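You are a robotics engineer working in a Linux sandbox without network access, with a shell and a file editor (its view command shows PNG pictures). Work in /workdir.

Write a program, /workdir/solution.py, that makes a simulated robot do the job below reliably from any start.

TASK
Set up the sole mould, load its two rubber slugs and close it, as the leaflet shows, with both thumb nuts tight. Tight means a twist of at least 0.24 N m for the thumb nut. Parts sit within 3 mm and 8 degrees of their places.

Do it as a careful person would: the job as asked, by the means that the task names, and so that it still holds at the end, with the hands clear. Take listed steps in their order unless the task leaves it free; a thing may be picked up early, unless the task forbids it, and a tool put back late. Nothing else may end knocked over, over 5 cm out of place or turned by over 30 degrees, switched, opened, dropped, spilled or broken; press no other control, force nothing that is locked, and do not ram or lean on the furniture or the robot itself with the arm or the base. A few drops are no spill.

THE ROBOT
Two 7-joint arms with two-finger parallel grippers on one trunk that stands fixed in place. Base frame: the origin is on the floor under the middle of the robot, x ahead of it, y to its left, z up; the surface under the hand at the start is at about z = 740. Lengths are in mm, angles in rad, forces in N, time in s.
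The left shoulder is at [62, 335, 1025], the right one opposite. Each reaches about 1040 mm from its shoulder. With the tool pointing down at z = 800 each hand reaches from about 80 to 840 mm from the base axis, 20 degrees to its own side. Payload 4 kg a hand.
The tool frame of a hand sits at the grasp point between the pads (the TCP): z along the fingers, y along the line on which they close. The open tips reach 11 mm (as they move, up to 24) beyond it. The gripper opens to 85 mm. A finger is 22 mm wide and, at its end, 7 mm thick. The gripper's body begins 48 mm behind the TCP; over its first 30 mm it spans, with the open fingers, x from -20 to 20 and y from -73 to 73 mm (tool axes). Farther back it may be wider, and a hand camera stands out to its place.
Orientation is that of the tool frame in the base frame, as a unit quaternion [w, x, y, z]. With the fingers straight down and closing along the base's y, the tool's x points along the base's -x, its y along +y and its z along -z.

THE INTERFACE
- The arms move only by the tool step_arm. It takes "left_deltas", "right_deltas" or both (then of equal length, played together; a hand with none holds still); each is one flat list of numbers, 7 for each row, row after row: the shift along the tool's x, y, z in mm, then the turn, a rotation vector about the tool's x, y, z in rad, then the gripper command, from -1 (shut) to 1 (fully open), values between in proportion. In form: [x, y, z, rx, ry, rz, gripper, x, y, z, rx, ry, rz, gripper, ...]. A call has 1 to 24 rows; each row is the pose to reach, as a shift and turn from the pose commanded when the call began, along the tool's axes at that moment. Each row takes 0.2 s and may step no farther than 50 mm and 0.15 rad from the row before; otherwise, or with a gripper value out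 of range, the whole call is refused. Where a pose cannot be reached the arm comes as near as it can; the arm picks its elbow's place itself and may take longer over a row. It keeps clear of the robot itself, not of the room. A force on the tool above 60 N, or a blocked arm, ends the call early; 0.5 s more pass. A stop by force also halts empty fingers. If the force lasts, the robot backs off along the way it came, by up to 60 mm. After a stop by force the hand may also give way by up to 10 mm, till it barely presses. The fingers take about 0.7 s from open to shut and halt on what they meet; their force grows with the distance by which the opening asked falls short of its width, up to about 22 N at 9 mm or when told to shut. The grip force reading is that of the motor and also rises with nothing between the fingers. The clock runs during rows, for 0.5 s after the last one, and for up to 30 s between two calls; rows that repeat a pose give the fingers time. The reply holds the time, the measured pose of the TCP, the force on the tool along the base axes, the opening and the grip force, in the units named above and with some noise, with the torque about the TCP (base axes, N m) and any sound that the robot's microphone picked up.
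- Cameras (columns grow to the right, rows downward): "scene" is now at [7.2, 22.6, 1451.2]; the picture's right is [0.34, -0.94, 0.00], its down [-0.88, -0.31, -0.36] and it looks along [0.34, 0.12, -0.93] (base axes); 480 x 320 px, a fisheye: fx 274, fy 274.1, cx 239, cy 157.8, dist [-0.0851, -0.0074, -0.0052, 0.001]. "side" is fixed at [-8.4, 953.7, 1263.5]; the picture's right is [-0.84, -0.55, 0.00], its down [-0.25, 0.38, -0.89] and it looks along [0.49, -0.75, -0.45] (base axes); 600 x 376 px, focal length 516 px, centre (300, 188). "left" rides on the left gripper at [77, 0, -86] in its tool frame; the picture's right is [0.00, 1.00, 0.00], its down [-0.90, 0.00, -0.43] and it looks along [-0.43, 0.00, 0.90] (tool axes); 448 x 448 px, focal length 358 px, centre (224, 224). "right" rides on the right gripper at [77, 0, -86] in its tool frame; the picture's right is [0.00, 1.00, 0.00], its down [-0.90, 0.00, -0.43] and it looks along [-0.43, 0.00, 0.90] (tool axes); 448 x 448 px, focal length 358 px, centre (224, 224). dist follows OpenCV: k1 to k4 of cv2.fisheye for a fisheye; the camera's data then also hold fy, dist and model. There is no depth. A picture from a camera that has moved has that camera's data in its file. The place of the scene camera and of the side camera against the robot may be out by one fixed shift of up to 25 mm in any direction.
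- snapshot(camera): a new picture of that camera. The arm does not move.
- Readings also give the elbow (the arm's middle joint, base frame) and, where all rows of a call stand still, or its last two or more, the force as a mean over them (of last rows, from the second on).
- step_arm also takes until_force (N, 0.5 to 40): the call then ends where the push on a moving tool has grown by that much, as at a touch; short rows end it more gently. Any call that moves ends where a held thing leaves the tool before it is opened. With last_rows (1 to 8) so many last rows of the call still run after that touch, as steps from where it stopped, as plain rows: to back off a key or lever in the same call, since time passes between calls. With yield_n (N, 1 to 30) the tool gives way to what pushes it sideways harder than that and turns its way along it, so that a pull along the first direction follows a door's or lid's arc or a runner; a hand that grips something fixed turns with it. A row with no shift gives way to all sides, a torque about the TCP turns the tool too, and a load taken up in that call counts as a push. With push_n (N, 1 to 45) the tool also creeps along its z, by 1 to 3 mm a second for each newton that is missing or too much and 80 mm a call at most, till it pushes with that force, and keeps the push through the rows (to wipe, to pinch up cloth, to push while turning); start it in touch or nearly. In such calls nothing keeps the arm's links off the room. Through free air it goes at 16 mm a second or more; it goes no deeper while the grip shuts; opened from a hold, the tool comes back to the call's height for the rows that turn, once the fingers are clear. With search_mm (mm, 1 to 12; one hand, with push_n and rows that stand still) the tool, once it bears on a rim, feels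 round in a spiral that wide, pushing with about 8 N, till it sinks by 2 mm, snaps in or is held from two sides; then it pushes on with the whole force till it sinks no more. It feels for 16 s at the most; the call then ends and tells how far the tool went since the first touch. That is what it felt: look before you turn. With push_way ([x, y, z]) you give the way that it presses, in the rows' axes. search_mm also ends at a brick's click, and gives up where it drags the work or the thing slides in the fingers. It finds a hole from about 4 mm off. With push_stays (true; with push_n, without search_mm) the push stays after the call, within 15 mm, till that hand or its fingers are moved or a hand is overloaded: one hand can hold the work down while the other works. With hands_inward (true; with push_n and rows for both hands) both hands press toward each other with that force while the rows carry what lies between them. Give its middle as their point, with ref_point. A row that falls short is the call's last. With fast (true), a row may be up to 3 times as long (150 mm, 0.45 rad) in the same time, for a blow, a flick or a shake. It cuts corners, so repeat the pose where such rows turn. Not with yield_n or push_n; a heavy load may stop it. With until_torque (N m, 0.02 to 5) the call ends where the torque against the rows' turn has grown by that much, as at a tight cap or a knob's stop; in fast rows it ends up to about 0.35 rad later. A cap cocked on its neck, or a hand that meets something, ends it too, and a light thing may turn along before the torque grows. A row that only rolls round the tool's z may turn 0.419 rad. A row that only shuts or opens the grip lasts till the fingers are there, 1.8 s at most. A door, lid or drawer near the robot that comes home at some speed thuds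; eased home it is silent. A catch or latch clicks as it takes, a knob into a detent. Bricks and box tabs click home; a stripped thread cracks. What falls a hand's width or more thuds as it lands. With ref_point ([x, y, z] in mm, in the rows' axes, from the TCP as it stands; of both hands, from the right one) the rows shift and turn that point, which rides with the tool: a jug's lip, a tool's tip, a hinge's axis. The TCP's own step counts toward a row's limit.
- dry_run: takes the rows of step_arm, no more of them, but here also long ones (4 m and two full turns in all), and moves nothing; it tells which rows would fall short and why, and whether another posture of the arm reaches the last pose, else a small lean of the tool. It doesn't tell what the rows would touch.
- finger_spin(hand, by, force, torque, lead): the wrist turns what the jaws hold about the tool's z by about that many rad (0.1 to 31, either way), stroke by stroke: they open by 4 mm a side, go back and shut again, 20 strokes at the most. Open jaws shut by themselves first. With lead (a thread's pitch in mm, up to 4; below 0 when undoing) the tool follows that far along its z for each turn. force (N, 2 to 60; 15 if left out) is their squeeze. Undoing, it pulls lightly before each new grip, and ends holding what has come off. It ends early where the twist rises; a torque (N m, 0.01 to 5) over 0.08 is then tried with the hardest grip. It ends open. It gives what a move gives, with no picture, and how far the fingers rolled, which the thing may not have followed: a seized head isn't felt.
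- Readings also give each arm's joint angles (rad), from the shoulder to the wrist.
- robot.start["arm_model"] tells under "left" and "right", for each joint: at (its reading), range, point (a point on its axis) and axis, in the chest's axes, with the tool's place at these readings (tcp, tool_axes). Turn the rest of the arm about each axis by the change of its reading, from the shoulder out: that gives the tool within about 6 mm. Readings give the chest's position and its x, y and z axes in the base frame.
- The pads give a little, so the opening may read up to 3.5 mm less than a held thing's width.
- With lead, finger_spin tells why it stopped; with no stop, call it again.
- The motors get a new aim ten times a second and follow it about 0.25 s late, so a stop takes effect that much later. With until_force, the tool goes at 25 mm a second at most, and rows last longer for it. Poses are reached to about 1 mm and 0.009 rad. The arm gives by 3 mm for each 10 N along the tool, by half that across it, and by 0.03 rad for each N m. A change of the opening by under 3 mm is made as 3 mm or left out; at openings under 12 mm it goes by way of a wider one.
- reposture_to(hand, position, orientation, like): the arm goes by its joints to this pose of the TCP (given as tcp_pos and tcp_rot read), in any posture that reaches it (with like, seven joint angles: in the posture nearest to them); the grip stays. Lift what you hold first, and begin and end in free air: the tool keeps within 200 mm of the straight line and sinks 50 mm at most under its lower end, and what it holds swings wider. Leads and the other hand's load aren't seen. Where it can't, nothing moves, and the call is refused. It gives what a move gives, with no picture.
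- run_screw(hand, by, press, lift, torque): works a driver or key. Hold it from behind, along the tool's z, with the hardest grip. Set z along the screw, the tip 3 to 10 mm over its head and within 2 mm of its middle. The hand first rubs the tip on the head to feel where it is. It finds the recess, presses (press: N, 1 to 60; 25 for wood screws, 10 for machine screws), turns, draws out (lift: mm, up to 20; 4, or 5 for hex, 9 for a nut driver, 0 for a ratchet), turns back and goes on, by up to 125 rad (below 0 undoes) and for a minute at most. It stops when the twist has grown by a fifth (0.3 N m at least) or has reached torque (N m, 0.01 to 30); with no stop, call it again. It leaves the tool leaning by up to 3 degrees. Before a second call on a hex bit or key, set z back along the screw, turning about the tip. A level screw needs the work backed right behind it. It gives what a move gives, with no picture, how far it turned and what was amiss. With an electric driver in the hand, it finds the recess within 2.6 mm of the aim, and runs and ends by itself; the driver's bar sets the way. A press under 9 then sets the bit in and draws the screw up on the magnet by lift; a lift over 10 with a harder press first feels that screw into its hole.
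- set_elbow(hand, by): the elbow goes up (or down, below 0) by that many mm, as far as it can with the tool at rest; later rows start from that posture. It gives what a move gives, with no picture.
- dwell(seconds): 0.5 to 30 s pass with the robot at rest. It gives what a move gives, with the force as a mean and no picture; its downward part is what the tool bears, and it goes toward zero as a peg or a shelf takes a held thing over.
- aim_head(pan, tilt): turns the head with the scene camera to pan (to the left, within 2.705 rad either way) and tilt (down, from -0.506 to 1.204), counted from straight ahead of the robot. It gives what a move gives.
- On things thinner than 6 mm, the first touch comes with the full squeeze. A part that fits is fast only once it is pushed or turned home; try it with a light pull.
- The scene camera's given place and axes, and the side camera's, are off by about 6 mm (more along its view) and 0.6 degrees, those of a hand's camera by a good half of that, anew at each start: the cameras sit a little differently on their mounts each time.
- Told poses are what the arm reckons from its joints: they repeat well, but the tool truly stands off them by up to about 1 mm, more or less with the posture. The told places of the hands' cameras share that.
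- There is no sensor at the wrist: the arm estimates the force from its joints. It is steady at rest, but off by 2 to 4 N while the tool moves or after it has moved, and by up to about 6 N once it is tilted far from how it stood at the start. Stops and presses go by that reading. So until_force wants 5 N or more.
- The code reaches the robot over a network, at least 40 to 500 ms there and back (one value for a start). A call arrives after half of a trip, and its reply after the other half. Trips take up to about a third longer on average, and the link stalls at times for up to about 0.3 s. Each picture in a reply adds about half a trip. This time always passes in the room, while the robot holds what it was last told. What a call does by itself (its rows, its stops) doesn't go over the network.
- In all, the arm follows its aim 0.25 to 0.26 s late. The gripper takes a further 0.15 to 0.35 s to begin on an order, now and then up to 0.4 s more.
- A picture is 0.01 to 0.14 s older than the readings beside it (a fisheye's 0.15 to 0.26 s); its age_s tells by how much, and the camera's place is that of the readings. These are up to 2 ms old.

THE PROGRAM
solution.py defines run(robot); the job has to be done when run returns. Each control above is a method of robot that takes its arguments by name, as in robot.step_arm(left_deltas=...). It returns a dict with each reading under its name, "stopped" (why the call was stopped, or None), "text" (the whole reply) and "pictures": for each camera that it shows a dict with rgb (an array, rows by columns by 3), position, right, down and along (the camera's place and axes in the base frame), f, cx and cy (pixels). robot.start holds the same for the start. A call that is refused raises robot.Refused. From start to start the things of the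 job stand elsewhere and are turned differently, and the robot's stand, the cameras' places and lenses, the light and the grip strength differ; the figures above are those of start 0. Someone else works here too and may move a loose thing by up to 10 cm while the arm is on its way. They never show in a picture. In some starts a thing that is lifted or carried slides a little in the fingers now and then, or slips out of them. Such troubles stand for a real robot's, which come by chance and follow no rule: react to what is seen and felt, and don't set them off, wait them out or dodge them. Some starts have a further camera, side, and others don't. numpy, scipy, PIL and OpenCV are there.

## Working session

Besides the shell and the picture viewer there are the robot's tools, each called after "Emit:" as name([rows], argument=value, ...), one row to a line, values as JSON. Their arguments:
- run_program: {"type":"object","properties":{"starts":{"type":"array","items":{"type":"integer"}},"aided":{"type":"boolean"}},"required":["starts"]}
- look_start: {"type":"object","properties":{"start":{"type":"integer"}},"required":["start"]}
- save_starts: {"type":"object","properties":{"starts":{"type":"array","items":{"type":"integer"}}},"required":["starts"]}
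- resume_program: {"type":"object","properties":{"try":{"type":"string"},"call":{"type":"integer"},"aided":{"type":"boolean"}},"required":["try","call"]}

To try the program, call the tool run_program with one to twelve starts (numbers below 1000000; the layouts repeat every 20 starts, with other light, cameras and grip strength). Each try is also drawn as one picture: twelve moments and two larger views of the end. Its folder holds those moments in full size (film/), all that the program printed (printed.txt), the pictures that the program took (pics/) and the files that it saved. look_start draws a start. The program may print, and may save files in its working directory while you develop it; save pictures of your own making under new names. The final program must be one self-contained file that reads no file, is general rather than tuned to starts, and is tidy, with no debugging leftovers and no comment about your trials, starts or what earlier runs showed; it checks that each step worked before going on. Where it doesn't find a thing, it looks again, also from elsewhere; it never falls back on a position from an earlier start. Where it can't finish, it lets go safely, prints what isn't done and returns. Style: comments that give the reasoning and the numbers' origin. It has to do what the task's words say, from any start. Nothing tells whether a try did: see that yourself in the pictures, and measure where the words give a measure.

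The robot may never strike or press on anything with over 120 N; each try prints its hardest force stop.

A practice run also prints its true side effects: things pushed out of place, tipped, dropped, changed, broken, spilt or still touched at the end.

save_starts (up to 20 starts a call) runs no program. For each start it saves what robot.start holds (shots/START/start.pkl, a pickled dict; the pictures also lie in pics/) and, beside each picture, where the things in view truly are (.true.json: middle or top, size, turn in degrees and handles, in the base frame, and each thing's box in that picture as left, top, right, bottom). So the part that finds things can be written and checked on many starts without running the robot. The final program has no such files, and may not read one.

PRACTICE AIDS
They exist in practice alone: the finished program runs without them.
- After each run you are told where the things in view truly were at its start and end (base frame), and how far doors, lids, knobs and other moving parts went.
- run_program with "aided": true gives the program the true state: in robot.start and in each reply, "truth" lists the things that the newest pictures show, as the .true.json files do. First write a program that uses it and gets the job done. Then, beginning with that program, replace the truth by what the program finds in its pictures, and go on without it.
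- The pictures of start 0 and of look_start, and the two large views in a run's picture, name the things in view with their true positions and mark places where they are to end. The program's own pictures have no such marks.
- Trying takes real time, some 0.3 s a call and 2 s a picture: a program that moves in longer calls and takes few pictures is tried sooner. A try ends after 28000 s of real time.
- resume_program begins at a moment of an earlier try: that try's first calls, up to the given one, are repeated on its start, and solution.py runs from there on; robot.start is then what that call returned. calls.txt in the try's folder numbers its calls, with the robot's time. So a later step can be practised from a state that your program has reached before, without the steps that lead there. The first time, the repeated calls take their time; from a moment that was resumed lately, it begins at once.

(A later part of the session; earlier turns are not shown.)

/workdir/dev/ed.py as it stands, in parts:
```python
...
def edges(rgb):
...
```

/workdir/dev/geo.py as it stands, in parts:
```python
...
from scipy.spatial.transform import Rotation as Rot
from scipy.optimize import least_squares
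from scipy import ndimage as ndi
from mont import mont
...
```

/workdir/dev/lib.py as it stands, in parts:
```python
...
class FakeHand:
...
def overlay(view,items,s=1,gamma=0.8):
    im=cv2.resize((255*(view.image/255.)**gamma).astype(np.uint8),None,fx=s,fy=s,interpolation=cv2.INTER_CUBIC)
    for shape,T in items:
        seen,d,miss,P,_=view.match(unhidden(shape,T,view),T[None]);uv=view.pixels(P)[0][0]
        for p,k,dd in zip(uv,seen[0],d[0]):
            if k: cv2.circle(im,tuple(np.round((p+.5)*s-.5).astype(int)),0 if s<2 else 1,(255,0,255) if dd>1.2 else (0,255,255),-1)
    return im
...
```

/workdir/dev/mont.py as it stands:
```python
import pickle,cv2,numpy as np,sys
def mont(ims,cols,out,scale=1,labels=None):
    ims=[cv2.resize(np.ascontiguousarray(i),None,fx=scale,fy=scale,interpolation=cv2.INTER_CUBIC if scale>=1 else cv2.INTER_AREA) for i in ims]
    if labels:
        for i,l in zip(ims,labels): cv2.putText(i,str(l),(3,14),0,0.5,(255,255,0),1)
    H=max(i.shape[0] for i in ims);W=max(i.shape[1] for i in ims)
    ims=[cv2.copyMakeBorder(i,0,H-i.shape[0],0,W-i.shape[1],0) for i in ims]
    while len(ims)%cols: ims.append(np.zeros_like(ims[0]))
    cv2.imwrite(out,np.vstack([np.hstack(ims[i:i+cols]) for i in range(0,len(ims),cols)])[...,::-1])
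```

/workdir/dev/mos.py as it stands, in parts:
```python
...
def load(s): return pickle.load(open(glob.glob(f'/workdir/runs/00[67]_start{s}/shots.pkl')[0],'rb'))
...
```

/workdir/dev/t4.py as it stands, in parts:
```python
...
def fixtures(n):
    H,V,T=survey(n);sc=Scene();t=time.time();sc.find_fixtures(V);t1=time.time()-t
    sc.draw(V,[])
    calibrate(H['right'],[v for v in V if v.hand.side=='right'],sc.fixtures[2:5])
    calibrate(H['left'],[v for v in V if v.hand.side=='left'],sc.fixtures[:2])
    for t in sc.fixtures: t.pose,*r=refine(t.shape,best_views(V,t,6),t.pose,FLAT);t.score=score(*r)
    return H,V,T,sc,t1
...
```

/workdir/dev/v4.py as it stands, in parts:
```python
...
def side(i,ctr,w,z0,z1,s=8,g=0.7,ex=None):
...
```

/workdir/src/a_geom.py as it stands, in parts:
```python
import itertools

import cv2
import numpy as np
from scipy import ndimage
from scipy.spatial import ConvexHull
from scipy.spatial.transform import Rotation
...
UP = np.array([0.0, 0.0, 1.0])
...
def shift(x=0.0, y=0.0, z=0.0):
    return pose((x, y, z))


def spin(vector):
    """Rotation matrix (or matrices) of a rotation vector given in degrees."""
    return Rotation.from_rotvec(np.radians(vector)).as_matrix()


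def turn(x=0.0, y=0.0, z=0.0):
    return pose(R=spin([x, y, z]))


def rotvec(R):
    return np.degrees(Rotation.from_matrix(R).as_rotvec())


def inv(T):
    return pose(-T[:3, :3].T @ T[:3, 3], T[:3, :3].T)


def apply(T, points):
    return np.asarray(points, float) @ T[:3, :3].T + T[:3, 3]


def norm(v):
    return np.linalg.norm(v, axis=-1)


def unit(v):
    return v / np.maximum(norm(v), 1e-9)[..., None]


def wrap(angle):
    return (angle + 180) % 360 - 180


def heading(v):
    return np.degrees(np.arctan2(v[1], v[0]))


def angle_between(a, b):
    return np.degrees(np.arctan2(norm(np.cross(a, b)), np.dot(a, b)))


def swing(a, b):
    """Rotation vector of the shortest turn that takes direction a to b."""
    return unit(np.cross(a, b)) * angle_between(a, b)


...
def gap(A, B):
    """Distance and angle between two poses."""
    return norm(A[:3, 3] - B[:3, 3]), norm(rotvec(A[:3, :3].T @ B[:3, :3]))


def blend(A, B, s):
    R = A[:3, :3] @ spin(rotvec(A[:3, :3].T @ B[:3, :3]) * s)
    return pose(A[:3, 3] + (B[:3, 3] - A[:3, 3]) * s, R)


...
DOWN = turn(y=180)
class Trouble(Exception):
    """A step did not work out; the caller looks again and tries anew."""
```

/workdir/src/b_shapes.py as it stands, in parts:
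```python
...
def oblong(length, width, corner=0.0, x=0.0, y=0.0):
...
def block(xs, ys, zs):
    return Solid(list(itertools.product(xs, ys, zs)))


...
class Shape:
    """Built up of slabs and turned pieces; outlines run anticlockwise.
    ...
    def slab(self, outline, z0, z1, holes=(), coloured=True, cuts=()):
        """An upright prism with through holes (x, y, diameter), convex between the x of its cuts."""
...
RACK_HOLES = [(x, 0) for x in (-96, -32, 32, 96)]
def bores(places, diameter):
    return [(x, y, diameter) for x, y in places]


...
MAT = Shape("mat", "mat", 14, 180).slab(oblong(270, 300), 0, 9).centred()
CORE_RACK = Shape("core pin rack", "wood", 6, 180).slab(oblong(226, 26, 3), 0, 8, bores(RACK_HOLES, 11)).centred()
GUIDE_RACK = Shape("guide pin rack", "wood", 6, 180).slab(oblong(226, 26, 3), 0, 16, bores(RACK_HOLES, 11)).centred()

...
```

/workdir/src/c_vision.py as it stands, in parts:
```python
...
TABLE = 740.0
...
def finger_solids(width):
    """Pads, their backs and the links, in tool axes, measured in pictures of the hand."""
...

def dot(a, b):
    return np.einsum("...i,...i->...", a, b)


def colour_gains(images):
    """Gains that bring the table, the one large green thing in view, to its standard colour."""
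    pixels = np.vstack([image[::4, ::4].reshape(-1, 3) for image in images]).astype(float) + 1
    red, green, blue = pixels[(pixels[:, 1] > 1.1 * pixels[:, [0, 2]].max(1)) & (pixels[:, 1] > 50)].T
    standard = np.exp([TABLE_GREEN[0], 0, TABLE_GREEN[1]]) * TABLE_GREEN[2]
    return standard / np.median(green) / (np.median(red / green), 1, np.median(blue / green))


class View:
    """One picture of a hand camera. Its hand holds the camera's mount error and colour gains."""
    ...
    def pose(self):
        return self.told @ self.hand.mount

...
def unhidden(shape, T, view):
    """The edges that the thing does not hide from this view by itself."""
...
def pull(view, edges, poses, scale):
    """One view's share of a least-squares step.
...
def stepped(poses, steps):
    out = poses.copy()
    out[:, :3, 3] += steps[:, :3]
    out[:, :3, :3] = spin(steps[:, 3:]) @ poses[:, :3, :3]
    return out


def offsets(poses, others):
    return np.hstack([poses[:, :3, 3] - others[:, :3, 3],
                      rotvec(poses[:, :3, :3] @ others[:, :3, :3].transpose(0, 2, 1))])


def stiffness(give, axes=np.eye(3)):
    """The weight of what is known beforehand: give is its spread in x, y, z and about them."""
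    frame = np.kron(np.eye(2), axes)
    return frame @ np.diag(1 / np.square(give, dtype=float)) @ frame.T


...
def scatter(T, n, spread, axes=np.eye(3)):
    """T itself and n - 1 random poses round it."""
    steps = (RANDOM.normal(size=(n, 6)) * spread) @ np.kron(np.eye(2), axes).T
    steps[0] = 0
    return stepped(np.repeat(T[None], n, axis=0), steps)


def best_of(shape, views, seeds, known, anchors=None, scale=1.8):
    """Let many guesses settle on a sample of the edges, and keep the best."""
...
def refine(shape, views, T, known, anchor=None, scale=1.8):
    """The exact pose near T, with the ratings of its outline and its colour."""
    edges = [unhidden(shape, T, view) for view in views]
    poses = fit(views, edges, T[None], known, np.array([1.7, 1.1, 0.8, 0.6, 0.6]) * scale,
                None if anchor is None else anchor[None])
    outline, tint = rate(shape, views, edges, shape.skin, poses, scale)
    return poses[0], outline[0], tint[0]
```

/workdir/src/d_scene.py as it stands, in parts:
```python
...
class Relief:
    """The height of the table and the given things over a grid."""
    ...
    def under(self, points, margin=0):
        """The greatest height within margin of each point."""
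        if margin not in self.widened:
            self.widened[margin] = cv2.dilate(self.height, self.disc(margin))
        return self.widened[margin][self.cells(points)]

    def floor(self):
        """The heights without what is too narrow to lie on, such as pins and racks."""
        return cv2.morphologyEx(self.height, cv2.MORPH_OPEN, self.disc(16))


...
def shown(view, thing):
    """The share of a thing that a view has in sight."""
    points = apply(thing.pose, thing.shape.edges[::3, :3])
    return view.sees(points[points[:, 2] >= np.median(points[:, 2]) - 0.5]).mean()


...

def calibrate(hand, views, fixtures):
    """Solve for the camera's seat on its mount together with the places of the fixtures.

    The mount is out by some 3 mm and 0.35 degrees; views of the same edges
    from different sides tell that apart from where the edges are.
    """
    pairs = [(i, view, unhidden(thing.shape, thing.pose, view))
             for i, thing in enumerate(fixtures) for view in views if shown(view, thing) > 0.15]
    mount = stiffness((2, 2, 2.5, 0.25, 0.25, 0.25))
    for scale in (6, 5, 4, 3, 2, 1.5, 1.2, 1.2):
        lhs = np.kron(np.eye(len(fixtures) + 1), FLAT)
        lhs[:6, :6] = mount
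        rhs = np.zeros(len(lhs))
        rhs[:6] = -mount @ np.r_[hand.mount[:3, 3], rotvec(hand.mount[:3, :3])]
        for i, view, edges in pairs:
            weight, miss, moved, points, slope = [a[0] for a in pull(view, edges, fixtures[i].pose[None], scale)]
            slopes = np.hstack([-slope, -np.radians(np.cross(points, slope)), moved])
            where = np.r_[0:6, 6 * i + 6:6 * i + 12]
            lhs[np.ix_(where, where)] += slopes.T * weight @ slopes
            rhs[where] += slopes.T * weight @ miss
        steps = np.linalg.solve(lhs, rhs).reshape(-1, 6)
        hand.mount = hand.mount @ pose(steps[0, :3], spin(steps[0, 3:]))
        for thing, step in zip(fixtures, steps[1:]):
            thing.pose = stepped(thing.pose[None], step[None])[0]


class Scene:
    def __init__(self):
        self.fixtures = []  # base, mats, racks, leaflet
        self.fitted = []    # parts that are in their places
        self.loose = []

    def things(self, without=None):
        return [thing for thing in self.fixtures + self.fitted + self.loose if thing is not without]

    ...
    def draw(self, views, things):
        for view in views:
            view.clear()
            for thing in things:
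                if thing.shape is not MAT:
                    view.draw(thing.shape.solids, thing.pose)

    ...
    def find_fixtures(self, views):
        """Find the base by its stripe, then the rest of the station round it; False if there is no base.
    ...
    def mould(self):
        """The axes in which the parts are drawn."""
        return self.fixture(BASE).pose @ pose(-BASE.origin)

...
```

```bash
cd /workdir; python3 -c "
import pickle,numpy as np
s=pickle.load(open('shots/0/start.pkl','rb'))
m=s['arm_model']
print(type(m), list(m) if isinstance(m,dict) else m[:300])
print(str(m['left'])[:1500])
"; grep -n "" runs/009_start0/calls.txt | sed -n 30,50p | cut -c1-200;  grep -n "SHORT" runs/009_start0/printed.txt | cut -c1-200
```

```text
<class 'dict'> ['left', 'right']
{'at': [0.42743, 0.7086, 1.14319, 1.31947, -0.63547, 1.49714, -2.48517], 'range': [[-3.05433, 3.05433], [-2.19911, 2.19911], [-3.05433, 3.05433], [0.03491, 2.53073], [-3.05433, 3.05433], [-2.04204, 2.04204], [-3.05433, 3.05433]], 'point': [[60.0, 330.0, -128.4], [62.2, 334.9, 0.0], [189.5, 284.0, 159.7], [317.0, 223.0, 315.7], [484.6, 345.6, 296.8], [568.4, 409.9, 289.1], [568.6, 409.9, 121.6]], 'axis': [[0.0, 0.0, -1.0], [0.4145, 0.9101, 0.0], [0.5922, -0.2697, 0.7593], [-0.4569, 0.6638, 0.5922], [0.7901, 0.6086, -0.0726], [-0.6102, 0.7922, 0.0003], [0.0006, 0.0009, -1.0]], 'slides': [False, False, False, False, False, False, False], 'tcp': [568.7, 410.1, -20.4], 'tool_axes': [[-1.0, 0.0001, -0.0006], [0.0001, 1.0, 0.0009], [0.0006, 0.0009, -1.0]]}
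30:30 40.4 s step_arm
31:31 41.8 s step_arm
32:32 42.7 s step_arm
33:33 42.8 s snapshot
34:34 43.8 s step_arm
35:35 46.1 s step_arm
36:36 47.3 s step_arm
37:37 47.4 s snapshot
38:38 50.2 s step_arm
39:39 51.3 s step_arm
40:40 52.3 s step_arm
41:41 52.4 s snapshot
42:42 53.6 s step_arm
43:43 54.3 s step_arm
44:44 57.3 s step_arm
45:45 58.4 s step_arm
46:46 58.5 s snapshot
47:47 59.9 s step_arm
48:48 61.2 s step_arm
49:49 62.4 s step_arm
50:50 62.4 s snapshot
42:SHORT ['row 2 (row 2: joint 4 at its end (1 is at the shoulder); short by 13.0 mm and 0.0 rad)']
```

```bash
cd /workdir; df -h . | tail -1; du -sh runs; cat > src/e_hand.py <<'EOF'


# ----------------------------------------------------------------------------
# The arms
# ----------------------------------------------------------------------------
UPPER_ARM, FOREARM, HAND_LENGTH = 421.0, 314.4, 309.4  # between the joints of arm_model
ROW_TURN = 7.0  # 24 such rows stay under half a turn, where a rotation vector would wrap


def surface(solids, step):
    points = []
    for solid in solids:
        spans = zip(solid.corners.min(0), solid.corners.max(0))
        grid = np.array(list(itertools.product(*[np.linspace(a, b, int((b - a) / step) + 2) for a, b in spans])))
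        depth = -(grid @ solid.planes[:, :3].T + solid.planes[:, 3]).max(1)
        points += [solid.corners, grid[(depth > -0.1) & (depth < step / 3)]]
    return np.vstack(points)


# Palm, motor housing, camera and wrist in tool axes, measured in pictures of the hand.
BODY = surface([block((-20, 20), (-25, 25), (-79, -47)), block((-53, 40), (-38, 38), (-127, -79)),
                block((40, 99), (-16, 16), (-127, -79)), block((-50, 80), (-50, 50), (-360, -127))], 25)


@functools.lru_cache(None)
def finger_points(width):
    solids = finger_solids(width)
    return np.vstack([surface(solids[0::3] + solids[1::3], 7), surface(solids[2::3], 14)])


def headroom(relief, poses, width, margin):
    """Least height of the hand over all that is within margin of it, for each pose."""
    return np.minimum(relief.headroom(poses, finger_points(round(width)), margin),
                      relief.headroom(poses, BODY, margin + 9) - 5)


def straight(start, end, step):
    distance, angle = gap(start, end)
    n = int(max(distance / step, angle / ROW_TURN)) + 1
    return [blend(start, end, (i + 1) / n) for i in range(n)]


def flight(start, end, via, extra_turn):
    """Poses from start to end, turning evenly about the vertical; at a via point the fingers hang down."""
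    places = np.array([start[:3, 3], *via, end[:3, 3]])
    leans = np.array([swing(-UP, start[:3, 2]), *[np.zeros(3) for _ in via], swing(-UP, end[:3, 2])])
    upright = spin(-leans[0]) @ start[:3, :3]
    yaw = wrap(heading(spin(-leans[-1]) @ end[:3, 0]) - heading(upright[:, 0])) + extra_turn
    rows = np.maximum(norm(np.diff(places, axis=0)) / 35, norm(np.diff(leans, axis=0)) / 4) + 0.01
    knots = np.r_[0, np.cumsum(rows)] / rows.sum()
    fastest = abs(yaw) + (norm(np.diff(leans, axis=0)) / np.diff(knots)).max()
    s = np.linspace(0, 1, int(max(rows.sum(), fastest / ROW_TURN)) + 2)
    places, leans = [np.transpose([np.interp(s, knots, column) for column in a.T]) for a in (places, leans)]
    poses = np.tile(np.eye(4), (len(s), 1, 1))
    poses[:, :3, 3], poses[:, :3, :3] = places, spin(leans) @ spin(np.outer(s * yaw, UP)) @ upright
    return poses


class Hand:
    def __init__(self, robot, side):
        self.robot, self.side = robot, side
        sign = 1 if side == "left" else -1
        self.shoulder = np.add(robot.start["chest position"], (62, 335 * sign, 0))
        self.park = pose((300, 580 * sign, 1020)) @ turn(z=-90) @ DOWN  # beyond the other hand's reach
        self.mount, self.gains = np.eye(4), np.ones(3, np.float32)
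        self.opening = 85.0
        self.load = None  # the thing in the fingers, with its pose in tool axes
        self.read(robot.start)

    def read(self, reply, aim=None):
        """Take the readings, and keep track of the commanded pose, from which all rows count.

        After an early end it is only known to be near the measured one. Joint
        friction scatters single readings by 0.5 mm, so later ones are averaged in.
        """
        def reading(name):
            return np.array(reply[f"{self.side}_{name}"], float)

        self.pose = pose(reading("tcp_pos"), Rotation.from_quat(np.roll(reading("tcp_rot"), -1)).as_matrix())
        self.width, self.force, self.elbow = float(reading("gripper_width")), reading("contact_force"), reading("elbow")
        self.readings = 0 if aim is None else self.readings + 1
        self.aim = self.pose if aim is None else blend(aim, self.pose, max(1 / self.readings, 0.2))

    def posture(self, poses):
        """With the elbow up: its place, the wrist's distance, and the angles of the last three joints."""
        x, z = poses[..., :3, 0], poses[..., :3, 2]
        wrist = poses[..., :3, 3] - HAND_LENGTH * z - self.shoulder
        out, d = unit(wrist), np.clip(norm(wrist), 110, 735)[..., None]
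        along = (UPPER_ARM ** 2 - FOREARM ** 2 + d ** 2) / (2 * d)
        elbow = along * out + np.sqrt(UPPER_ARM ** 2 - along ** 2) * unit(UP - out * out[..., 2:])
        forearm = unit(wrist - elbow)
        hinge = np.cross(forearm, z)
        return (elbow + self.shoulder, norm(wrist), angle_between(hinge, np.cross(UP, out)),
                angle_between(forearm, z), angle_between(np.cross(z, hinge), x))

    def strain(self, poses):
        """0 for an easy pose, 1 near the arm's limits.

        The elbow's range allows 245 to 735 mm from shoulder to wrist; the wrist
        bends by 117 degrees and rolls by 175, and is singular when straight.
        """
        _, distance, twist, bend, roll = self.posture(poses)
        return np.max([(distance - 640) / 80, (330 - distance) / 70, (twist - 50) / 40, (bend - 95) / 17,
                       (35 - bend) / 20, (roll - 110) / 42, 0 * roll], axis=0)

    def play(self, poses, **options):
        """Run through poses, one to a row. Returns False if the arm did not get to the last."""
        for i in range(0, len(poses), 24):
            some = np.array(poses[i:i + 24])
            moves = inv(self.aim) @ some
            rows = np.c_[moves[:, :3, 3], np.radians(rotvec(moves[:, :3, :3])), [self.opening / 42.5 - 1] * len(some)]
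            reply = self.robot.step_arm(**{f"{self.side}_deltas": rows.ravel().tolist()}, **options)
            early = reply["stopped"] or "push_n" in options or any("reach" in key for key in reply)
            self.read(reply, None if early else some[-1])
            if self.load and self.width < 3:
                raise Dropped(f"the {self.load.shape.name} left the fingers")
            if early:
                return False
        return True

    def move(self, goal, step=15):
        """A short straight move through free air."""
        for _ in range(3):
            self.play(straight(self.aim, goal, step) + [goal])
            distance, angle = gap(self.pose, goal)
            if distance < 0.9 and angle < 0.6:
                return
            self.aim, self.readings = self.pose, 1
        if distance > 3 or angle > 2:
            raise Trouble(f"the {self.side} arm does not get to its pose")

    def feel(self, goal, force):
        """Go slowly to goal; True if something was met on the way. Short rows end it gently."""
        return not self.play(straight(self.aim, goal, 2.5), until_force=force)

    def grip(self, opening):
        self.opening = min(opening, 85.0)
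        self.play([self.aim])

    def route(self, start, end, relief, load):
        """Poses that go up, across and down, no higher than needed; None if the arm cannot follow any.

        A load is carried low, so that a slip does no harm, but 40 mm up, which
        clears all but the tallest parts wherever they may have been put.
        Empty fingers stay above those too.
        """
        limit = max(1.1, *(self.strain(np.array([start, end])) + 0.1))
        middle = (start[:3, 3] + end[:3, 3]) / 2
        detours = [[middle + (x, y, 0)] for x in (0, -120, 120, -240) for y in (0, -120, 120)]
        found = []
        for via in [[]] + detours:
            for extra_turn in (0, 360, -360):
                poses = flight(start, end, via, extra_turn)
                if self.posture(poses)[-1].max() > 110 + 42 * limit + 10:
                    continue
                if load:
                    points = apply(load.pose, load.shape.edges[::2, :3])
                    lift = np.maximum(14 - np.minimum(relief.headroom(poses, points, 21), headroom(relief, poses, self.width, 21)),
                                      TABLE + 40 - (poses[:, 2, :3] @ points.T + poses[:, 2, 3:]).min(1))
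                else:
                    lift = np.maximum(20 - headroom(relief, poses, self.width, 21), TABLE + 100 - poses[:, 2, 3])
                apart = abs(np.subtract.outer(*[np.arange(len(poses))] * 2))
                poses[:, 2, 3] = (poses[:, 2, 3] + np.maximum(lift, 0) - 15 * np.maximum(apart - 1, 0)).max(1)
                if self.strain(poses).max() < limit:
                    found.append((len(poses) + lift.max() / 5, poses))
            if found and not via and lift.max() < 130:
                break
        if not found:
            return None
        poses = min(found, key=lambda entry: entry[0])[1]
        # The arm follows a row late; a repeated pose keeps it from cutting the corners.
        return straight(start, poses[0], 30) + list(poses) + [poses[-1]] + straight(poses[-1], end, 25) + [end]

    def travel(self, goal, relief):
        for _ in range(3):
            poses = self.route(self.aim, goal, relief, self.load)
            if poses is None:
                break
            arrived = self.play(poses)
            # The arm lets its elbow drift, and then meets limits that it need not.
            if norm(self.posture(self.pose)[0] - self.elbow) > 70:
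                self.read(self.robot.set_elbow(hand=self.side, by=200), self.aim if arrived else None)
            if arrived:
                distance, angle = gap(self.pose, goal)
                return self.move(goal) if distance > 0.9 or angle > 0.6 else None
        raise Trouble(f"the {self.side} arm finds no way")

    def picture(self):
        return self.robot.snapshot(camera=self.side)["pictures"][self.side]

    def view(self):
        return View(self.picture(), self)

    def viewpoint(self, point, height, relief, sides):
        """The cost and the pose of the best look at a point from that height.

        Sides are the headings in which the camera should best stand off the hand.
        """
        centred = DOWN @ shift(0.477 * height - 77, 0, 86 - height)  # the camera looks 25.5 degrees aslant
        yaws, leans = np.array(list(itertools.product(range(0, 360, 15), (0, -13, 13, -26, 26)))).T
        poses = np.array([pose(point) @ turn(z=yaw + 180) @ turn(y=lean) @ centred for yaw, lean in zip(yaws, leans)])
        cramped = np.maximum(20 - headroom(relief, poses, self.width, 21), 0)
        poses[:, 2, 3] += cramped
        sight = point + np.linspace(0.15, 1, 18)[:, None, None] * (poses[:, :3] @ (77, 0, -86, 1) - point)
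        hidden = (relief.under(sight, 6) > sight[..., 2] + 5).any(0)
        strain = self.strain(poses)
        costs = (abs(wrap(np.subtract.outer(yaws, sides))).min(1) / 50 + abs(leans) / 26 + (leans < 0) * 0.3
                 + cramped / 30 + 3 * hidden + np.where(strain < 1, strain, np.inf))
        return costs.min(), poses[costs.argmin()]
EOF
python3 - <<'EOF'
import re
p='/workdir/src/a_geom.py';s=open(p).read()
s=s.replace("import itertools\n","import functools\nimport itertools\n").replace("from scipy import ndimage\n","from scipy.optimize import least_squares\n")
s=s.replace('''def angle_between(a, b):
    return np.degrees(np.arctan2(norm(np.cross(a, b)), np.dot(a, b)))''','''def dot(a, b):
    return np.einsum("...i,...i->...", a, b)


def angle_between(a, b):
    return np.degrees(np.arctan2(norm(np.cross(a, b)), dot(a, b)))''')
s+='''

class Dropped(Trouble):
    """The fingers have lost what they held."""
'''
open(p,'w').write(s)
p='/workdir/src/c_vision.py';s=open(p).read()
s=s.replace('''def dot(a, b):
    return np.einsum("...i,...i->...", a, b)


''','')
open(p,'w').write(s)
p='/workdir/src/d_scene.py';s=open(p).read()
s=s.replace('''    def floor(self):''','''    def headroom(self, poses, points, margin):
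        """For each pose, the least height over the relief of some points that ride on it."""
        points = points @ poses[:, :3, :3].transpose(0, 2, 1) + poses[:, None, :3, 3]
        return (points[..., 2] - self.under(points, margin)).min(1)

    def floor(self):''')
a=s.index('def calibrate(');b=s.index('class Scene:')
s=s[:a]+'''def calibrate(hands, views, fixtures):
    """Solve for the cameras' seats on their mounts together with the places of some fixtures.

    A mount is out by some 3 mm and 0.35 degrees. Each picture alone tells
    where a fixture stands from the camera, and pictures from different sides
    agree only if the mount is right.
    """
    loose, sightings = stiffness((8, 8, 8, 0.7, 0.7, 2)), []
    for (i, thing), view in itertools.product(enumerate(fixtures), views):
        if shown(view, thing) > 0.7:
            seeds = scatter(thing.pose, 40, (5, 5, 3, 0, 0, 0.5))
            T, outline, _ = refine(thing.shape, [view], best_of(thing.shape, [view], seeds, loose), loose)
            if outline > 0.45:
                weight, _, moved = [a[0] for a in pull(view, unhidden(thing.shape, T, view), T[None], 0.7)[:3]]
                # The arm's own error comes on top of the picture's.
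                spread = np.linalg.inv(moved.T * weight @ moved + loose) + np.diag([0.4] * 3 + [0.05] * 3) ** 2
                sightings.append((i, view, inv(view.pose) @ T, np.linalg.inv(np.linalg.cholesky(spread))))

    def unpack(x):
        steps = np.zeros((len(fixtures), 6))
        steps[:, [0, 1, 5]] = x[12:].reshape(-1, 3)
        return ({hand: pose(row[:3], spin(row[3:])) for hand, row in zip(hands, x[:12].reshape(2, 6))},
                stepped(np.array([thing.pose for thing in fixtures]), steps))

    def misses(x):
        mounts, poses = unpack(x)
        return np.concatenate([x[:12] / np.tile([2, 2, 2.5, 0.25, 0.25, 0.25], 2), x[12:] / 20] + [
            root @ offsets((view.told @ mounts[view.hand] @ seen)[None], poses[i:i + 1])[0]
            for i, view, seen, root in sightings])

    x = least_squares(misses, np.zeros(12 + 3 * len(fixtures)), loss="soft_l1", f_scale=2).x
    x = least_squares(misses, x, loss="cauchy", f_scale=2).x
    mounts, poses = unpack(x)
    for hand in hands:
        hand.mount = mounts[hand]
    for thing, T in zip(fixtures, poses):
        thing.pose = T
    return sightings, misses(x)


'''+s[b:]
open(p,'w').write(s)
EOF
cat > dev/e7.py <<'EOF'
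import pickle
def run(robot):
    np.set_printoptions(suppress=True,linewidth=200,precision=2)
    L,R=hands=[Hand(robot,'left'),Hand(robot,'right')];shots=[];views=[]
    def snap(h,tag):
        o=robot.snapshot(camera=h.side);p=o['pictures'][h.side];shots.append((tag,h.side,p,h.pose.copy(),h.width,o.get('truth')));return View(p,h)
    flat=Relief([])
    for h in hands: h.read(robot.set_elbow(hand=h.side,by=200))
    rows=[(300,1070,12),(480,1070,12),(600,1090,-10)]
    for h,o,cols in((L,R,(200,410,620)),(R,L,(-40,-290))):
        o.travel(o.park,flat)
        for k,y in enumerate(cols):
            for x,z,pt in (rows if k%2==0 else rows[::-1]):
                if y>500 and x>550:x=560
                az=heading((x+77,y)-h.shoulder[:2]);yaw=min(0,az-40)
                T=pose((x,y,z))@turn(z=yaw)@turn(y=pt)@DOWN@shift(-77,0,86)
                try: h.travel(T,flat)
                except Trouble as e: print(e,x,y,h.strain(T))
                views.append(snap(h,'survey'))
        h.gains=colour_gains([v.image for v in views if v.hand is h])
    sc=Scene();print(sc.find_fixtures(views));rel=Relief(sc.things())
    for h,o,pt,ht in((R,L,(sc.fixtures[3].place+sc.fixtures[4].place)/2,250),(L,R,sc.fixtures[0].place+(0,0,-18),250)):
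        o.travel(o.park,rel)
        az=heading(pt-h.shoulder)
        for s in (135,45,-45,-135):
            c,T=h.viewpoint(pt,ht,rel,[az+s]);h.travel(T,rel);views.append(snap(h,'calib'))
    pickle.dump(shots,open('shots.pkl','wb'))
EOF
cat > dev/mk.sh <<'EOF'
cd /workdir; cat src/*.py "$@" > solution.py; python3 -c "import ast;ast.parse(open('/workdir/solution.py').read())"
EOF
sh dev/mk.sh dev/e7.py
```

```text
/dev/vda        252G  2.0G   80G   3% /
521M	runs
```

Emit:
run_program(starts=[20,29], aided=true)

```text
start 20: the program ran to its end; ended at 154 s after 74 calls; force stops 0; side effects: none; picture: runs/010_start20/film.png
truly, at the start (base frame, mm): guide pin middle [575.0, 26.0, 778.0], turned -90.0 degrees; guide pin middle [575.0, -38.0, 778.0], turned -90.0 degrees; guide pin middle [575.0, -102.0, 778.0], turned -90.0 degrees; guide pin middle [575.0, -166.0, 778.0], turned -90.0 degrees; core pin middle [315.0, 152.0, 752.0], turned 12.0 degrees; core pin middle [442.0, -261.0, 752.0], turned 88.0 degrees; core pin middle [520.0, -102.0, 761.0], turned -90.0 degrees; core pin middle [503.0, -166.0, 761.0], turned 116.0 degrees; heel tread plate middle [447.0, 15.0, 754.0], turned -90.0 degrees; size insert middle [383.0, -36.0, 754.0], turned 167.0 degrees; toe tread plate middle [448.0, -153.0, 754.0], turned -90.0 degrees; rubber slug middle [325.0, 196.0, 747.0], turned -110.0 degrees; rubber slug middle [356.0, 138.0, 747.0], turned -167.0 degrees; red cavity half middle [328.0, 447.0, 762.0], turned -90.0 degrees; silver cavity half middle [412.0, 496.0, 762.0], turned -89.0 degrees; mould lid middle [525.0, 498.0, 778.0], turned -89.0 degrees
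truly, at the end (base frame, mm): guide pin middle [575.0, 26.0, 778.0], turned -90.0 degrees; guide pin middle [575.0, -38.0, 778.0], turned -90.0 degrees; guide pin middle [575.0, -102.0, 778.0], turned -90.0 degrees; guide pin middle [575.0, -166.0, 778.0], turned -90.0 degrees; core pin middle [315.0, 152.0, 752.0], turned 12.0 degrees; core pin middle [442.0, -261.0, 752.0], turned 88.0 degrees; core pin middle [520.0, -102.0, 761.0], turned -90.0 degrees; core pin middle [503.0, -166.0, 761.0], turned 116.0 degrees; heel tread plate middle [447.0, 15.0, 754.0], turned -90.0 degrees; size insert middle [383.0, -36.0, 754.0], turned 167.0 degrees; toe tread plate middle [448.0, -153.0, 754.0], turned -90.0 degrees; rubber slug middle [325.0, 196.0, 747.0], turned -110.0 degrees; rubber slug middle [356.0, 138.0, 747.0], turned -167.0 degrees; red cavity half middle [328.0, 447.0, 762.0], turned -90.0 degrees; silver cavity half middle [412.0, 496.0, 762.0], turned -89.0 degrees; mould lid middle [525.0, 498.0, 778.0], turned -89.0 degrees
True

start 29: the program ran to its end; ended at 133 s after 72 calls; force stops 0; side effects: none; picture: runs/010_start29/film.png
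truly, at the start (base frame, mm): guide pin middle [575.0, 26.0, 778.0], turned -90.0 degrees; guide pin middle [575.0, -38.0, 778.0], turned -90.0 degrees; guide pin middle [575.0, -102.0, 778.0], turned -90.0 degrees; guide pin middle [575.0, -166.0, 778.0], turned -90.0 degrees; core pin middle [599.0, 188.0, 752.0], turned -9.0 degrees; core pin middle [569.0, 78.0, 745.0], turned 0.0 degrees; core pin middle [520.0, -102.0, 761.0], turned -90.0 degrees; core pin middle [520.0, -166.0, 761.0], turned -90.0 degrees; heel tread plate middle [312.0, 64.0, 754.0], turned -114.0 degrees; size insert middle [461.0, -89.0, 754.0], turned -76.0 degrees; toe tread plate middle [448.0, -153.0, 754.0], turned -90.0 degrees; rubber slug middle [625.0, 128.0, 747.0], turned 83.0 degrees; rubber slug middle [354.0, 157.0, 747.0], turned 171.0 degrees; red cavity half middle [324.0, 413.0, 762.0], turned 81.0 degrees; silver cavity half middle [425.0, 510.0, 762.0], turned -90.0 degrees; mould lid middle [536.0, 591.0, 777.0], turned -80.0 degrees
truly, at the end (base frame, mm): guide pin middle [575.0, 26.0, 778.0], turned -90.0 degrees; guide pin middle [575.0, -38.0, 778.0], turned -90.0 degrees; guide pin middle [575.0, -102.0, 778.0], turned -90.0 degrees; guide pin middle [575.0, -166.0, 778.0], turned -90.0 degrees; core pin middle [599.0, 188.0, 752.0], turned -9.0 degrees; core pin middle [569.0, 78.0, 745.0], turned 0.0 degrees; core pin middle [520.0, -102.0, 761.0], turned -90.0 degrees; core pin middle [520.0, -166.0, 761.0], turned -90.0 degrees; heel tread plate middle [312.0, 64.0, 754.0], turned -114.0 degrees; size insert middle [461.0, -89.0, 754.0], turned -76.0 degrees; toe tread plate middle [448.0, -153.0, 754.0], turned -90.0 degrees; rubber slug middle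 [625.0, 128.0, 747.0], turned 83.0 degrees; rubber slug middle [354.0, 157.0, 747.0], turned 171.0 degrees; red cavity half middle [324.0, 413.0, 762.0], turned 81.0 degrees; silver cavity half middle [425.0, 510.0, 762.0], turned -90.0 degrees; mould lid middle [536.0, 591.0, 777.0], turned -80.0 degrees
True
```

```bash
cd /workdir; cat runs/010_start2*/printed.txt; cat >> dev/lib.py <<'EOF'
def survey2(n,run='01[01]'):
    S=pickle.load(open(glob.glob(f'/workdir/runs/{run}_start{n}/shots.pkl')[0],'rb'))
    H={k:FakeHand(k) for k in('left','right')};V=[];T={}
    for k in H: H[k].gains=colour_gains([x[2]['rgb'] for x in S if x[1]==k and x[0]=='survey'])
    for x in S:
        H[x[1]].pose=x[3];H[x[1]].width=x[4];V.append(View(x[2],H[x[1]]));V[-1].tag=x[0]
        for t in x[5] or []: T[(t['name'],tuple(t['centre']))]=t
    return H,V,list(T.values())
EOF
cat > dev/t6.py <<'EOF'
exec(open('lib.py').read())
for n in map(int,sys.argv[1:]):
    H,V,T=survey2(n);sc=Scene();t=time.time();sc.find_fixtures([v for v in V if v.tag=='survey']);print('fix',time.time()-t)
    F=[sc.fixtures[i] for i in (0,3,4)]
    sc.draw(V,[sc.fixtures[5]]);t=time.time()
    S,m=calibrate(list(H.values()),V,F);print('cal',time.time()-t)
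    for h in H.values(): print(h.side,h.mount[:3,3],rotvec(h.mount[:3,:3]))
    for f in F: print(f.shape.name,f.place,heading(f.pose[:3,0]),apply(inv(sc.mould()),f.place))
    for (i,v,seen,root),r in zip(S,m[21:].reshape(-1,6)):
        print(i,V.index(v),v.hand.side[0],v.tag,offsets((v.pose@seen)[None],F[i].pose[None])[0],norm(r).round(1))
    mont([overlay(v,[(f.shape,f.pose) for f in F]) for v in V if v.tag=='calib'],4,f'c{n}.png')
EOF
cd dev; python3 t6.py 20 29
```

```text
True
True
fix 3.1837661266326904
cal 0.7489490509033203
left [ 1.41 -0.31  1.85] [-0.02 -0.03 -0.1 ]
right [-2.07 -0.22  0.19] [-0.03  0.31  0.01]
base [488.41 221.24 782.02] -89.8597858231802 [ 0.  0. 18.]
core pin rack [519.8  -69.82 752.99] -89.96506137948685 [291.13  30.67 -11.01]
guide pin rack [574.9  -70.4  756.99] -89.93798136645927 [291.85  85.77  -7.02]
0 1 l survey [ 0.02 -0.04  0.    0.04 -0.09  0.05] 3.5
0 19 l calib [ 0.04 -0.02  0.07 -0.1   0.24  0.01] 3.8
0 20 l calib [-0.1  -0.05 -0.11 -0.03  0.05  0.  ] 3.9
0 21 l calib [ 0.23 -0.02  0.37  0.12 -0.16 -0.03] 3.7
0 22 l calib [-0.14  0.07  0.2   0.02  0.12 -0.05] 4.0
1 1 l survey [ 0.42 -5.13 -7.37 -0.63 -0.05 -0.22] 3.1
1 9 r survey [ 1.31 -0.51 -0.8   0.18  0.35  0.38] 3.1
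1 10 r survey [ 0.49 -0.55  0.56  0.18 -0.26  0.03] 2.6
1 15 r calib [  3.8    2.54 -12.94   0.2   -0.03   0.05] 11.2
1 16 r calib [-0.57  0.07 -0.26 -0.44 -0.43  0.01] 1.2
1 17 r calib [-0.09 -0.08  0.63 -0.09 -0.12  0.14] 1.0
1 18 r calib [ -2.03   1.26 -14.96   0.13   0.46  -0.08] 9.3
2 2 l survey [ -3.03  -9.4  -13.47  -0.43   0.39   0.05] 7.7
2 9 r survey [ 0.07  0.15 -1.26  0.05  0.26  0.3 ] 3.2
2 10 r survey [ 0.7   0.19 -2.56  0.2  -0.22  0.13] 2.5
2 15 r calib [-1.26  1.69  4.02  0.19 -0.73  0.01] 5.5
2 16 r calib [ -0.02  -5.69 -11.86  -0.64  -0.28  -0.09] 7.4
2 17 r calib [-2.89 -0.88 -8.83 -0.31  0.42  0.09] 4.8
2 18 r calib [  1.93  -1.77 -17.47   0.06  -0.18  -0.13] 9.5
fix 3.23260760307312
cal 0.8162341117858887
left [-2.59  0.69 -5.4 ] [-0.25 -0.22  0.05]
right [-2.9   1.22 -7.48] [ 0.09 -0.17  0.32]
base [490.99 219.62 781.99] -90.00679076777853 [ 0.  0. 18.]
core pin rack [520.46 -70.01 753.  ] -90.01819866850552 [289.63  29.5  -10.99]
guide pin rack [575.5  -69.66 757.  ] -89.98091151454035 [289.27  84.54  -6.99]
0 1 l survey [-0.06  0.17  0.4  -0.08 -0.2  -0.01] 10.8
0 19 l calib [ 0.27 -0.11 -0.25 -0.01  0.13  0.1 ] 10.5
0 20 l calib [-0.21  0.27 -0.03 -0.05 -0.06  0.01] 10.4
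0 21 l calib [-0.13 -0.06 -0.72  0.18  0.   -0.11] 10.1
0 22 l calib [ 0.   -0.26  0.25 -0.01  0.04  0.  ] 10.0
1 1 l survey [ 1.32 -5.32 -6.25 -0.62 -0.06 -0.24] 6.3
1 9 r survey [ 0.93  0.07  0.26 -0.1   0.31 -0.03] 9.4
1 10 r survey [ 0.51  0.07 -0.48 -0.14 -0.02  0.09] 9.9
1 15 r calib [-0.01  0.31  0.29 -0.28  0.23 -0.02] 11.8
1 16 r calib [-0.38  0.64  1.16 -0.28 -0.04  0.07] 11.4
1 17 r calib [-0.34 -0.16  0.73 -0.13 -0.29  0.  ] 10.2
1 18 r calib [-1.29  2.2  -3.89  0.3   0.13 -0.07] 10.9
2 1 l survey [ 1.65 -2.75 -4.19 -0.54 -0.18 -0.12] 9.7
2 2 l survey [-0.61 -2.9  -4.73 -0.64  0.34 -0.02] 11.2
2 9 r survey [ 0.99 -0.26 -1.41 -0.17  0.32 -0.15] 10.5
2 10 r survey [ 0.55 -0.21 -1.89 -0.11 -0.13 -0.05] 11.0
2 15 r calib [ 0.14 -0.06 -1.73 -0.1   0.17 -0.06] 12.2
2 16 r calib [ 0.07  1.11  0.33  0.    0.   -0.06] 13.3
2 17 r calib [-0.44 -0.49 -1.35  0.08  0.19 -0.04] 10.7
2 18 r calib [ 0.36 -0.6  -1.93  0.1  -0.37  0.1 ] 9.3
```

View /workdir/dev/c20.png

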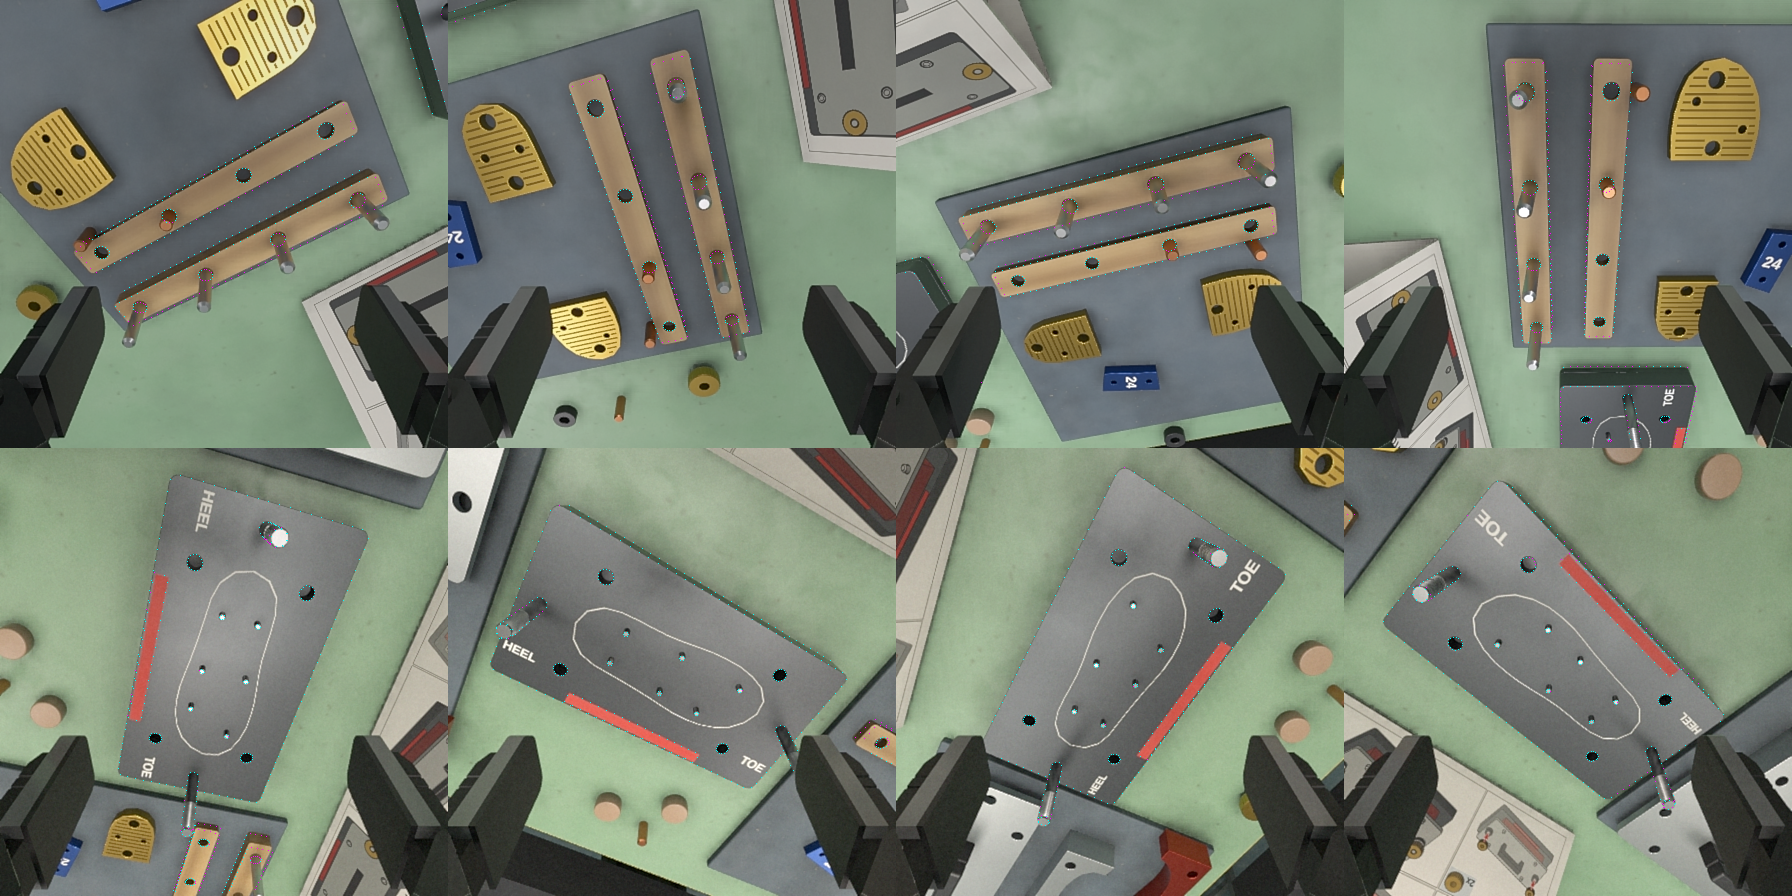

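```bash
cd /workdir/dev; cat > t7.py <<'EOF'
exec(open('lib.py').read())
from scipy.optimize import minimize
D=[survey2(n) for n in (20,29)]
def mk(L,W,h,d,c): return Shape("r","wood",6,180).slab(oblong(L,W,c),0,h,bores(RACK_HOLES,d)).centred()
def sc(p,x):
    sh=mk(*p);s=[]
    for H,V,T in D:
        for v in V:
            if v.hand.side=='right' and v.tag=='calib':
                T0=pose((x,-70,749+p[2]/2))@turn(z=-90);loose=stiffness((8,8,8,.5,.5,1))
                key=(id(v),x)
                if key not in C: C[key]=best_of(sh,[v],scatter(T0,100,(3,3,3,0,0,.3)),loose)
                s.append(refine(sh,[v],C[key],loose,anchor=T0,scale=1.2)[1])
    return np.mean(s)
for x,p in ((520,[232,26,8,11,3]),(575,[232,26,16,11,3])):
    C={}
    for it in range(2):
        for k,rng in ((0,np.arange(226,238,1.)),(1,np.arange(24,29,.5)),(2,np.arange(6,24,1.)),(3,np.arange(10,13.1,.4)),(4,(2,3,4,5))):
            r=[sc(p[:k]+[a]+p[k+1:],x) for a in rng];p[k]=float(rng[np.argmax(r)])
            if it: print(k,np.round(r,2))
        C={}
    print(x,p,max(r))
EOF
python3 t7.py
```

```text
0 [0.79 0.8  0.81 0.82 0.85 0.84 0.83 0.81 0.8  0.8  0.8  0.8 ]
1 [0.83 0.85 0.78 0.68 0.6  0.52 0.48 0.42 0.4  0.39]
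2 [0.83 0.85 0.83 0.8  0.77 0.76 0.75 0.74 0.73 0.73 0.72 0.7  0.7  0.68 0.65 0.51 0.44 0.35]
3 [0.79 0.82 0.85 0.83 0.8  0.75 0.7  0.67]
4 [0.84 0.85 0.85 0.84]
520 [230.0, 24.5, 7.0, 10.8, 3.0] 0.847607522616679
0 [0.75 0.75 0.76 0.78 0.79 0.78 0.78 0.76 0.76 0.76 0.75 0.75]
1 [0.79 0.8  0.72 0.62 0.54 0.49 0.46 0.42 0.4  0.37]
2 [0.73 0.73 0.73 0.73 0.73 0.75 0.79 0.81 0.8  0.76 0.73 0.71 0.7  0.7  0.7  0.62 0.62 0.6 ]
3 [0.7  0.74 0.77 0.79 0.81 0.79 0.75 0.71]
4 [0.8  0.81 0.81 0.81]
575 [230.0, 24.5, 13.0, 11.600000000000001, 3.0] 0.8118365507924432
```

```bash
cd /workdir; python3 - <<'EOF'
p='/workdir/src/b_shapes.py';s=open(p).read()
s=s.replace("oblong(226, 26, 3), 0, 8, bores(RACK_HOLES, 11)","oblong(230, 24.3, 3), 0, 7, bores(RACK_HOLES, 10.8)").replace("oblong(226, 26, 3), 0, 16, bores(RACK_HOLES, 11)","oblong(230, 24.3, 3), 0, 13, bores(RACK_HOLES, 11.4)")
open(p,'w').write(s)
EOF
cd dev; sed -i 's/,norm(r).round(1))/)/' t6.py; python3 t6.py 20 29
```

```text
fix 3.390226125717163
cal 0.731959342956543
left [ 0.53 -0.14  2.06] [ 0.    0.16 -0.11]
right [-2.73 -0.53  2.53] [-0.05  0.47 -0.04]
base [488.43 221.24 782.02] -89.79828800801698 [-0. -0. 18.]
core pin rack [519.75 -69.86 752.5 ] -89.86614099226061 [291.21  30.3  -11.5 ]
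guide pin rack [574.65 -69.79 755.5 ] -89.86067809965623 [291.33  85.2   -8.51]
0 1 l survey [ 0.06 -0.09 -0.09  0.13 -0.24  0.04]
0 19 l calib [ 0.04 -0.17 -0.08 -0.04  0.09  0.04]
0 20 l calib [-0.26 -0.11 -0.27 -0.17 -0.05  0.03]
0 21 l calib [ 0.16  0.12  0.21  0.02 -0.03  0.  ]
0 22 l calib [-0.03  0.16  0.04  0.12  0.26 -0.02]
1 1 l survey [-0.04  1.24  1.19 -0.12 -0.21  0.04]
1 9 r survey [-0.3  -0.02  0.    0.35 -0.12  0.36]
1 10 r survey [ 0.17 -0.33 -0.06  0.28 -0.29  0.03]
1 15 r calib [ 0.02 -0.01  0.46  0.13 -0.18  0.02]
1 16 r calib [-0.1  -0.16 -0.1  -0.06 -0.26 -0.04]
1 17 r calib [ 0.22 -0.03  0.24 -0.1   0.21  0.11]
1 18 r calib [-0.18  0.1  -0.67  0.23  0.59 -0.08]
2 2 l survey [-0.93  0.74  0.95 -0.14  0.18  0.03]
2 9 r survey [-0.8   0.11  0.51  0.27  0.03  0.37]
2 10 r survey [ 0.05 -0.19  0.23  0.28 -0.17  0.13]
2 15 r calib [-0.04 -0.03  0.52  0.2  -0.1   0.11]
2 16 r calib [ 0.2  -0.09  0.03 -0.   -0.37 -0.06]
2 17 r calib [ 0.27 -0.04  0.39 -0.08 -0.03  0.03]
2 18 r calib [ 0.28  0.13 -0.33  0.13 -0.03 -0.07]
fix 3.2489728927612305
cal 0.9614589214324951
left [-2.87  1.11 -5.21] [-0.13 -0.17  0.14]
right [-2.52  0.78 -4.71] [ 0.09 -0.25  0.37]
base [491.   219.68 781.99] -90.07922245930985 [ 0.  0. 18.]
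core pin rack [520.35 -69.95 752.5 ] -90.05839643163748 [289.59  29.75 -11.49]
guide pin rack [575.29 -69.99 755.49] -90.05758334970298 [289.55  84.7   -8.5 ]
0 1 l survey [-0.04  0.3   0.35  0.08 -0.17 -0.01]
0 19 l calib [ 0.22 -0.14 -0.51  0.13  0.08  0.1 ]
0 20 l calib [-0.21  0.26 -0.24 -0.05 -0.26  0.02]
0 21 l calib [-0.12 -0.13 -1.06  0.09  0.03 -0.1 ]
0 22 l calib [-0.01 -0.36 -0.04 -0.02  0.16  0.01]
1 1 l survey [ 0.21 -0.17  0.8  -0.17 -0.05 -0.05]
1 9 r survey [-0.75 -0.09  0.94 -0.13 -0.14 -0.12]
1 10 r survey [ 0.17  0.07 -0.4  -0.07 -0.07 -0.01]
1 15 r calib [ 0.01  0.06 -0.24  0.04  0.12  0.04]
1 16 r calib [-0.1   0.02 -0.09 -0.12  0.23  0.01]
1 17 r calib [ 0.05  0.09  0.22 -0.07  0.14  0.  ]
1 18 r calib [-0.2   0.11 -0.37  0.01  0.1   0.04]
2 1 l survey [-0.26  0.52  1.86  0.03 -0.02 -0.14]
2 2 l survey [ 0.04  0.72  1.56  0.11  0.09 -0.02]
2 9 r survey [-0.44 -0.05  0.59 -0.01  0.02  0.01]
2 10 r survey [-0.05  0.09 -0.   -0.08  0.02  0.01]
2 15 r calib [-0.05  0.07  0.01  0.11 -0.02  0.07]
2 16 r calib [0.01 0.14 0.47 0.1  0.05 0.02]
2 17 r calib [-0.01  0.09  0.11 -0.03 -0.04  0.01]
2 18 r calib [ 0.03  0.2  -0.4  -0.03 -0.48 -0.01]
```

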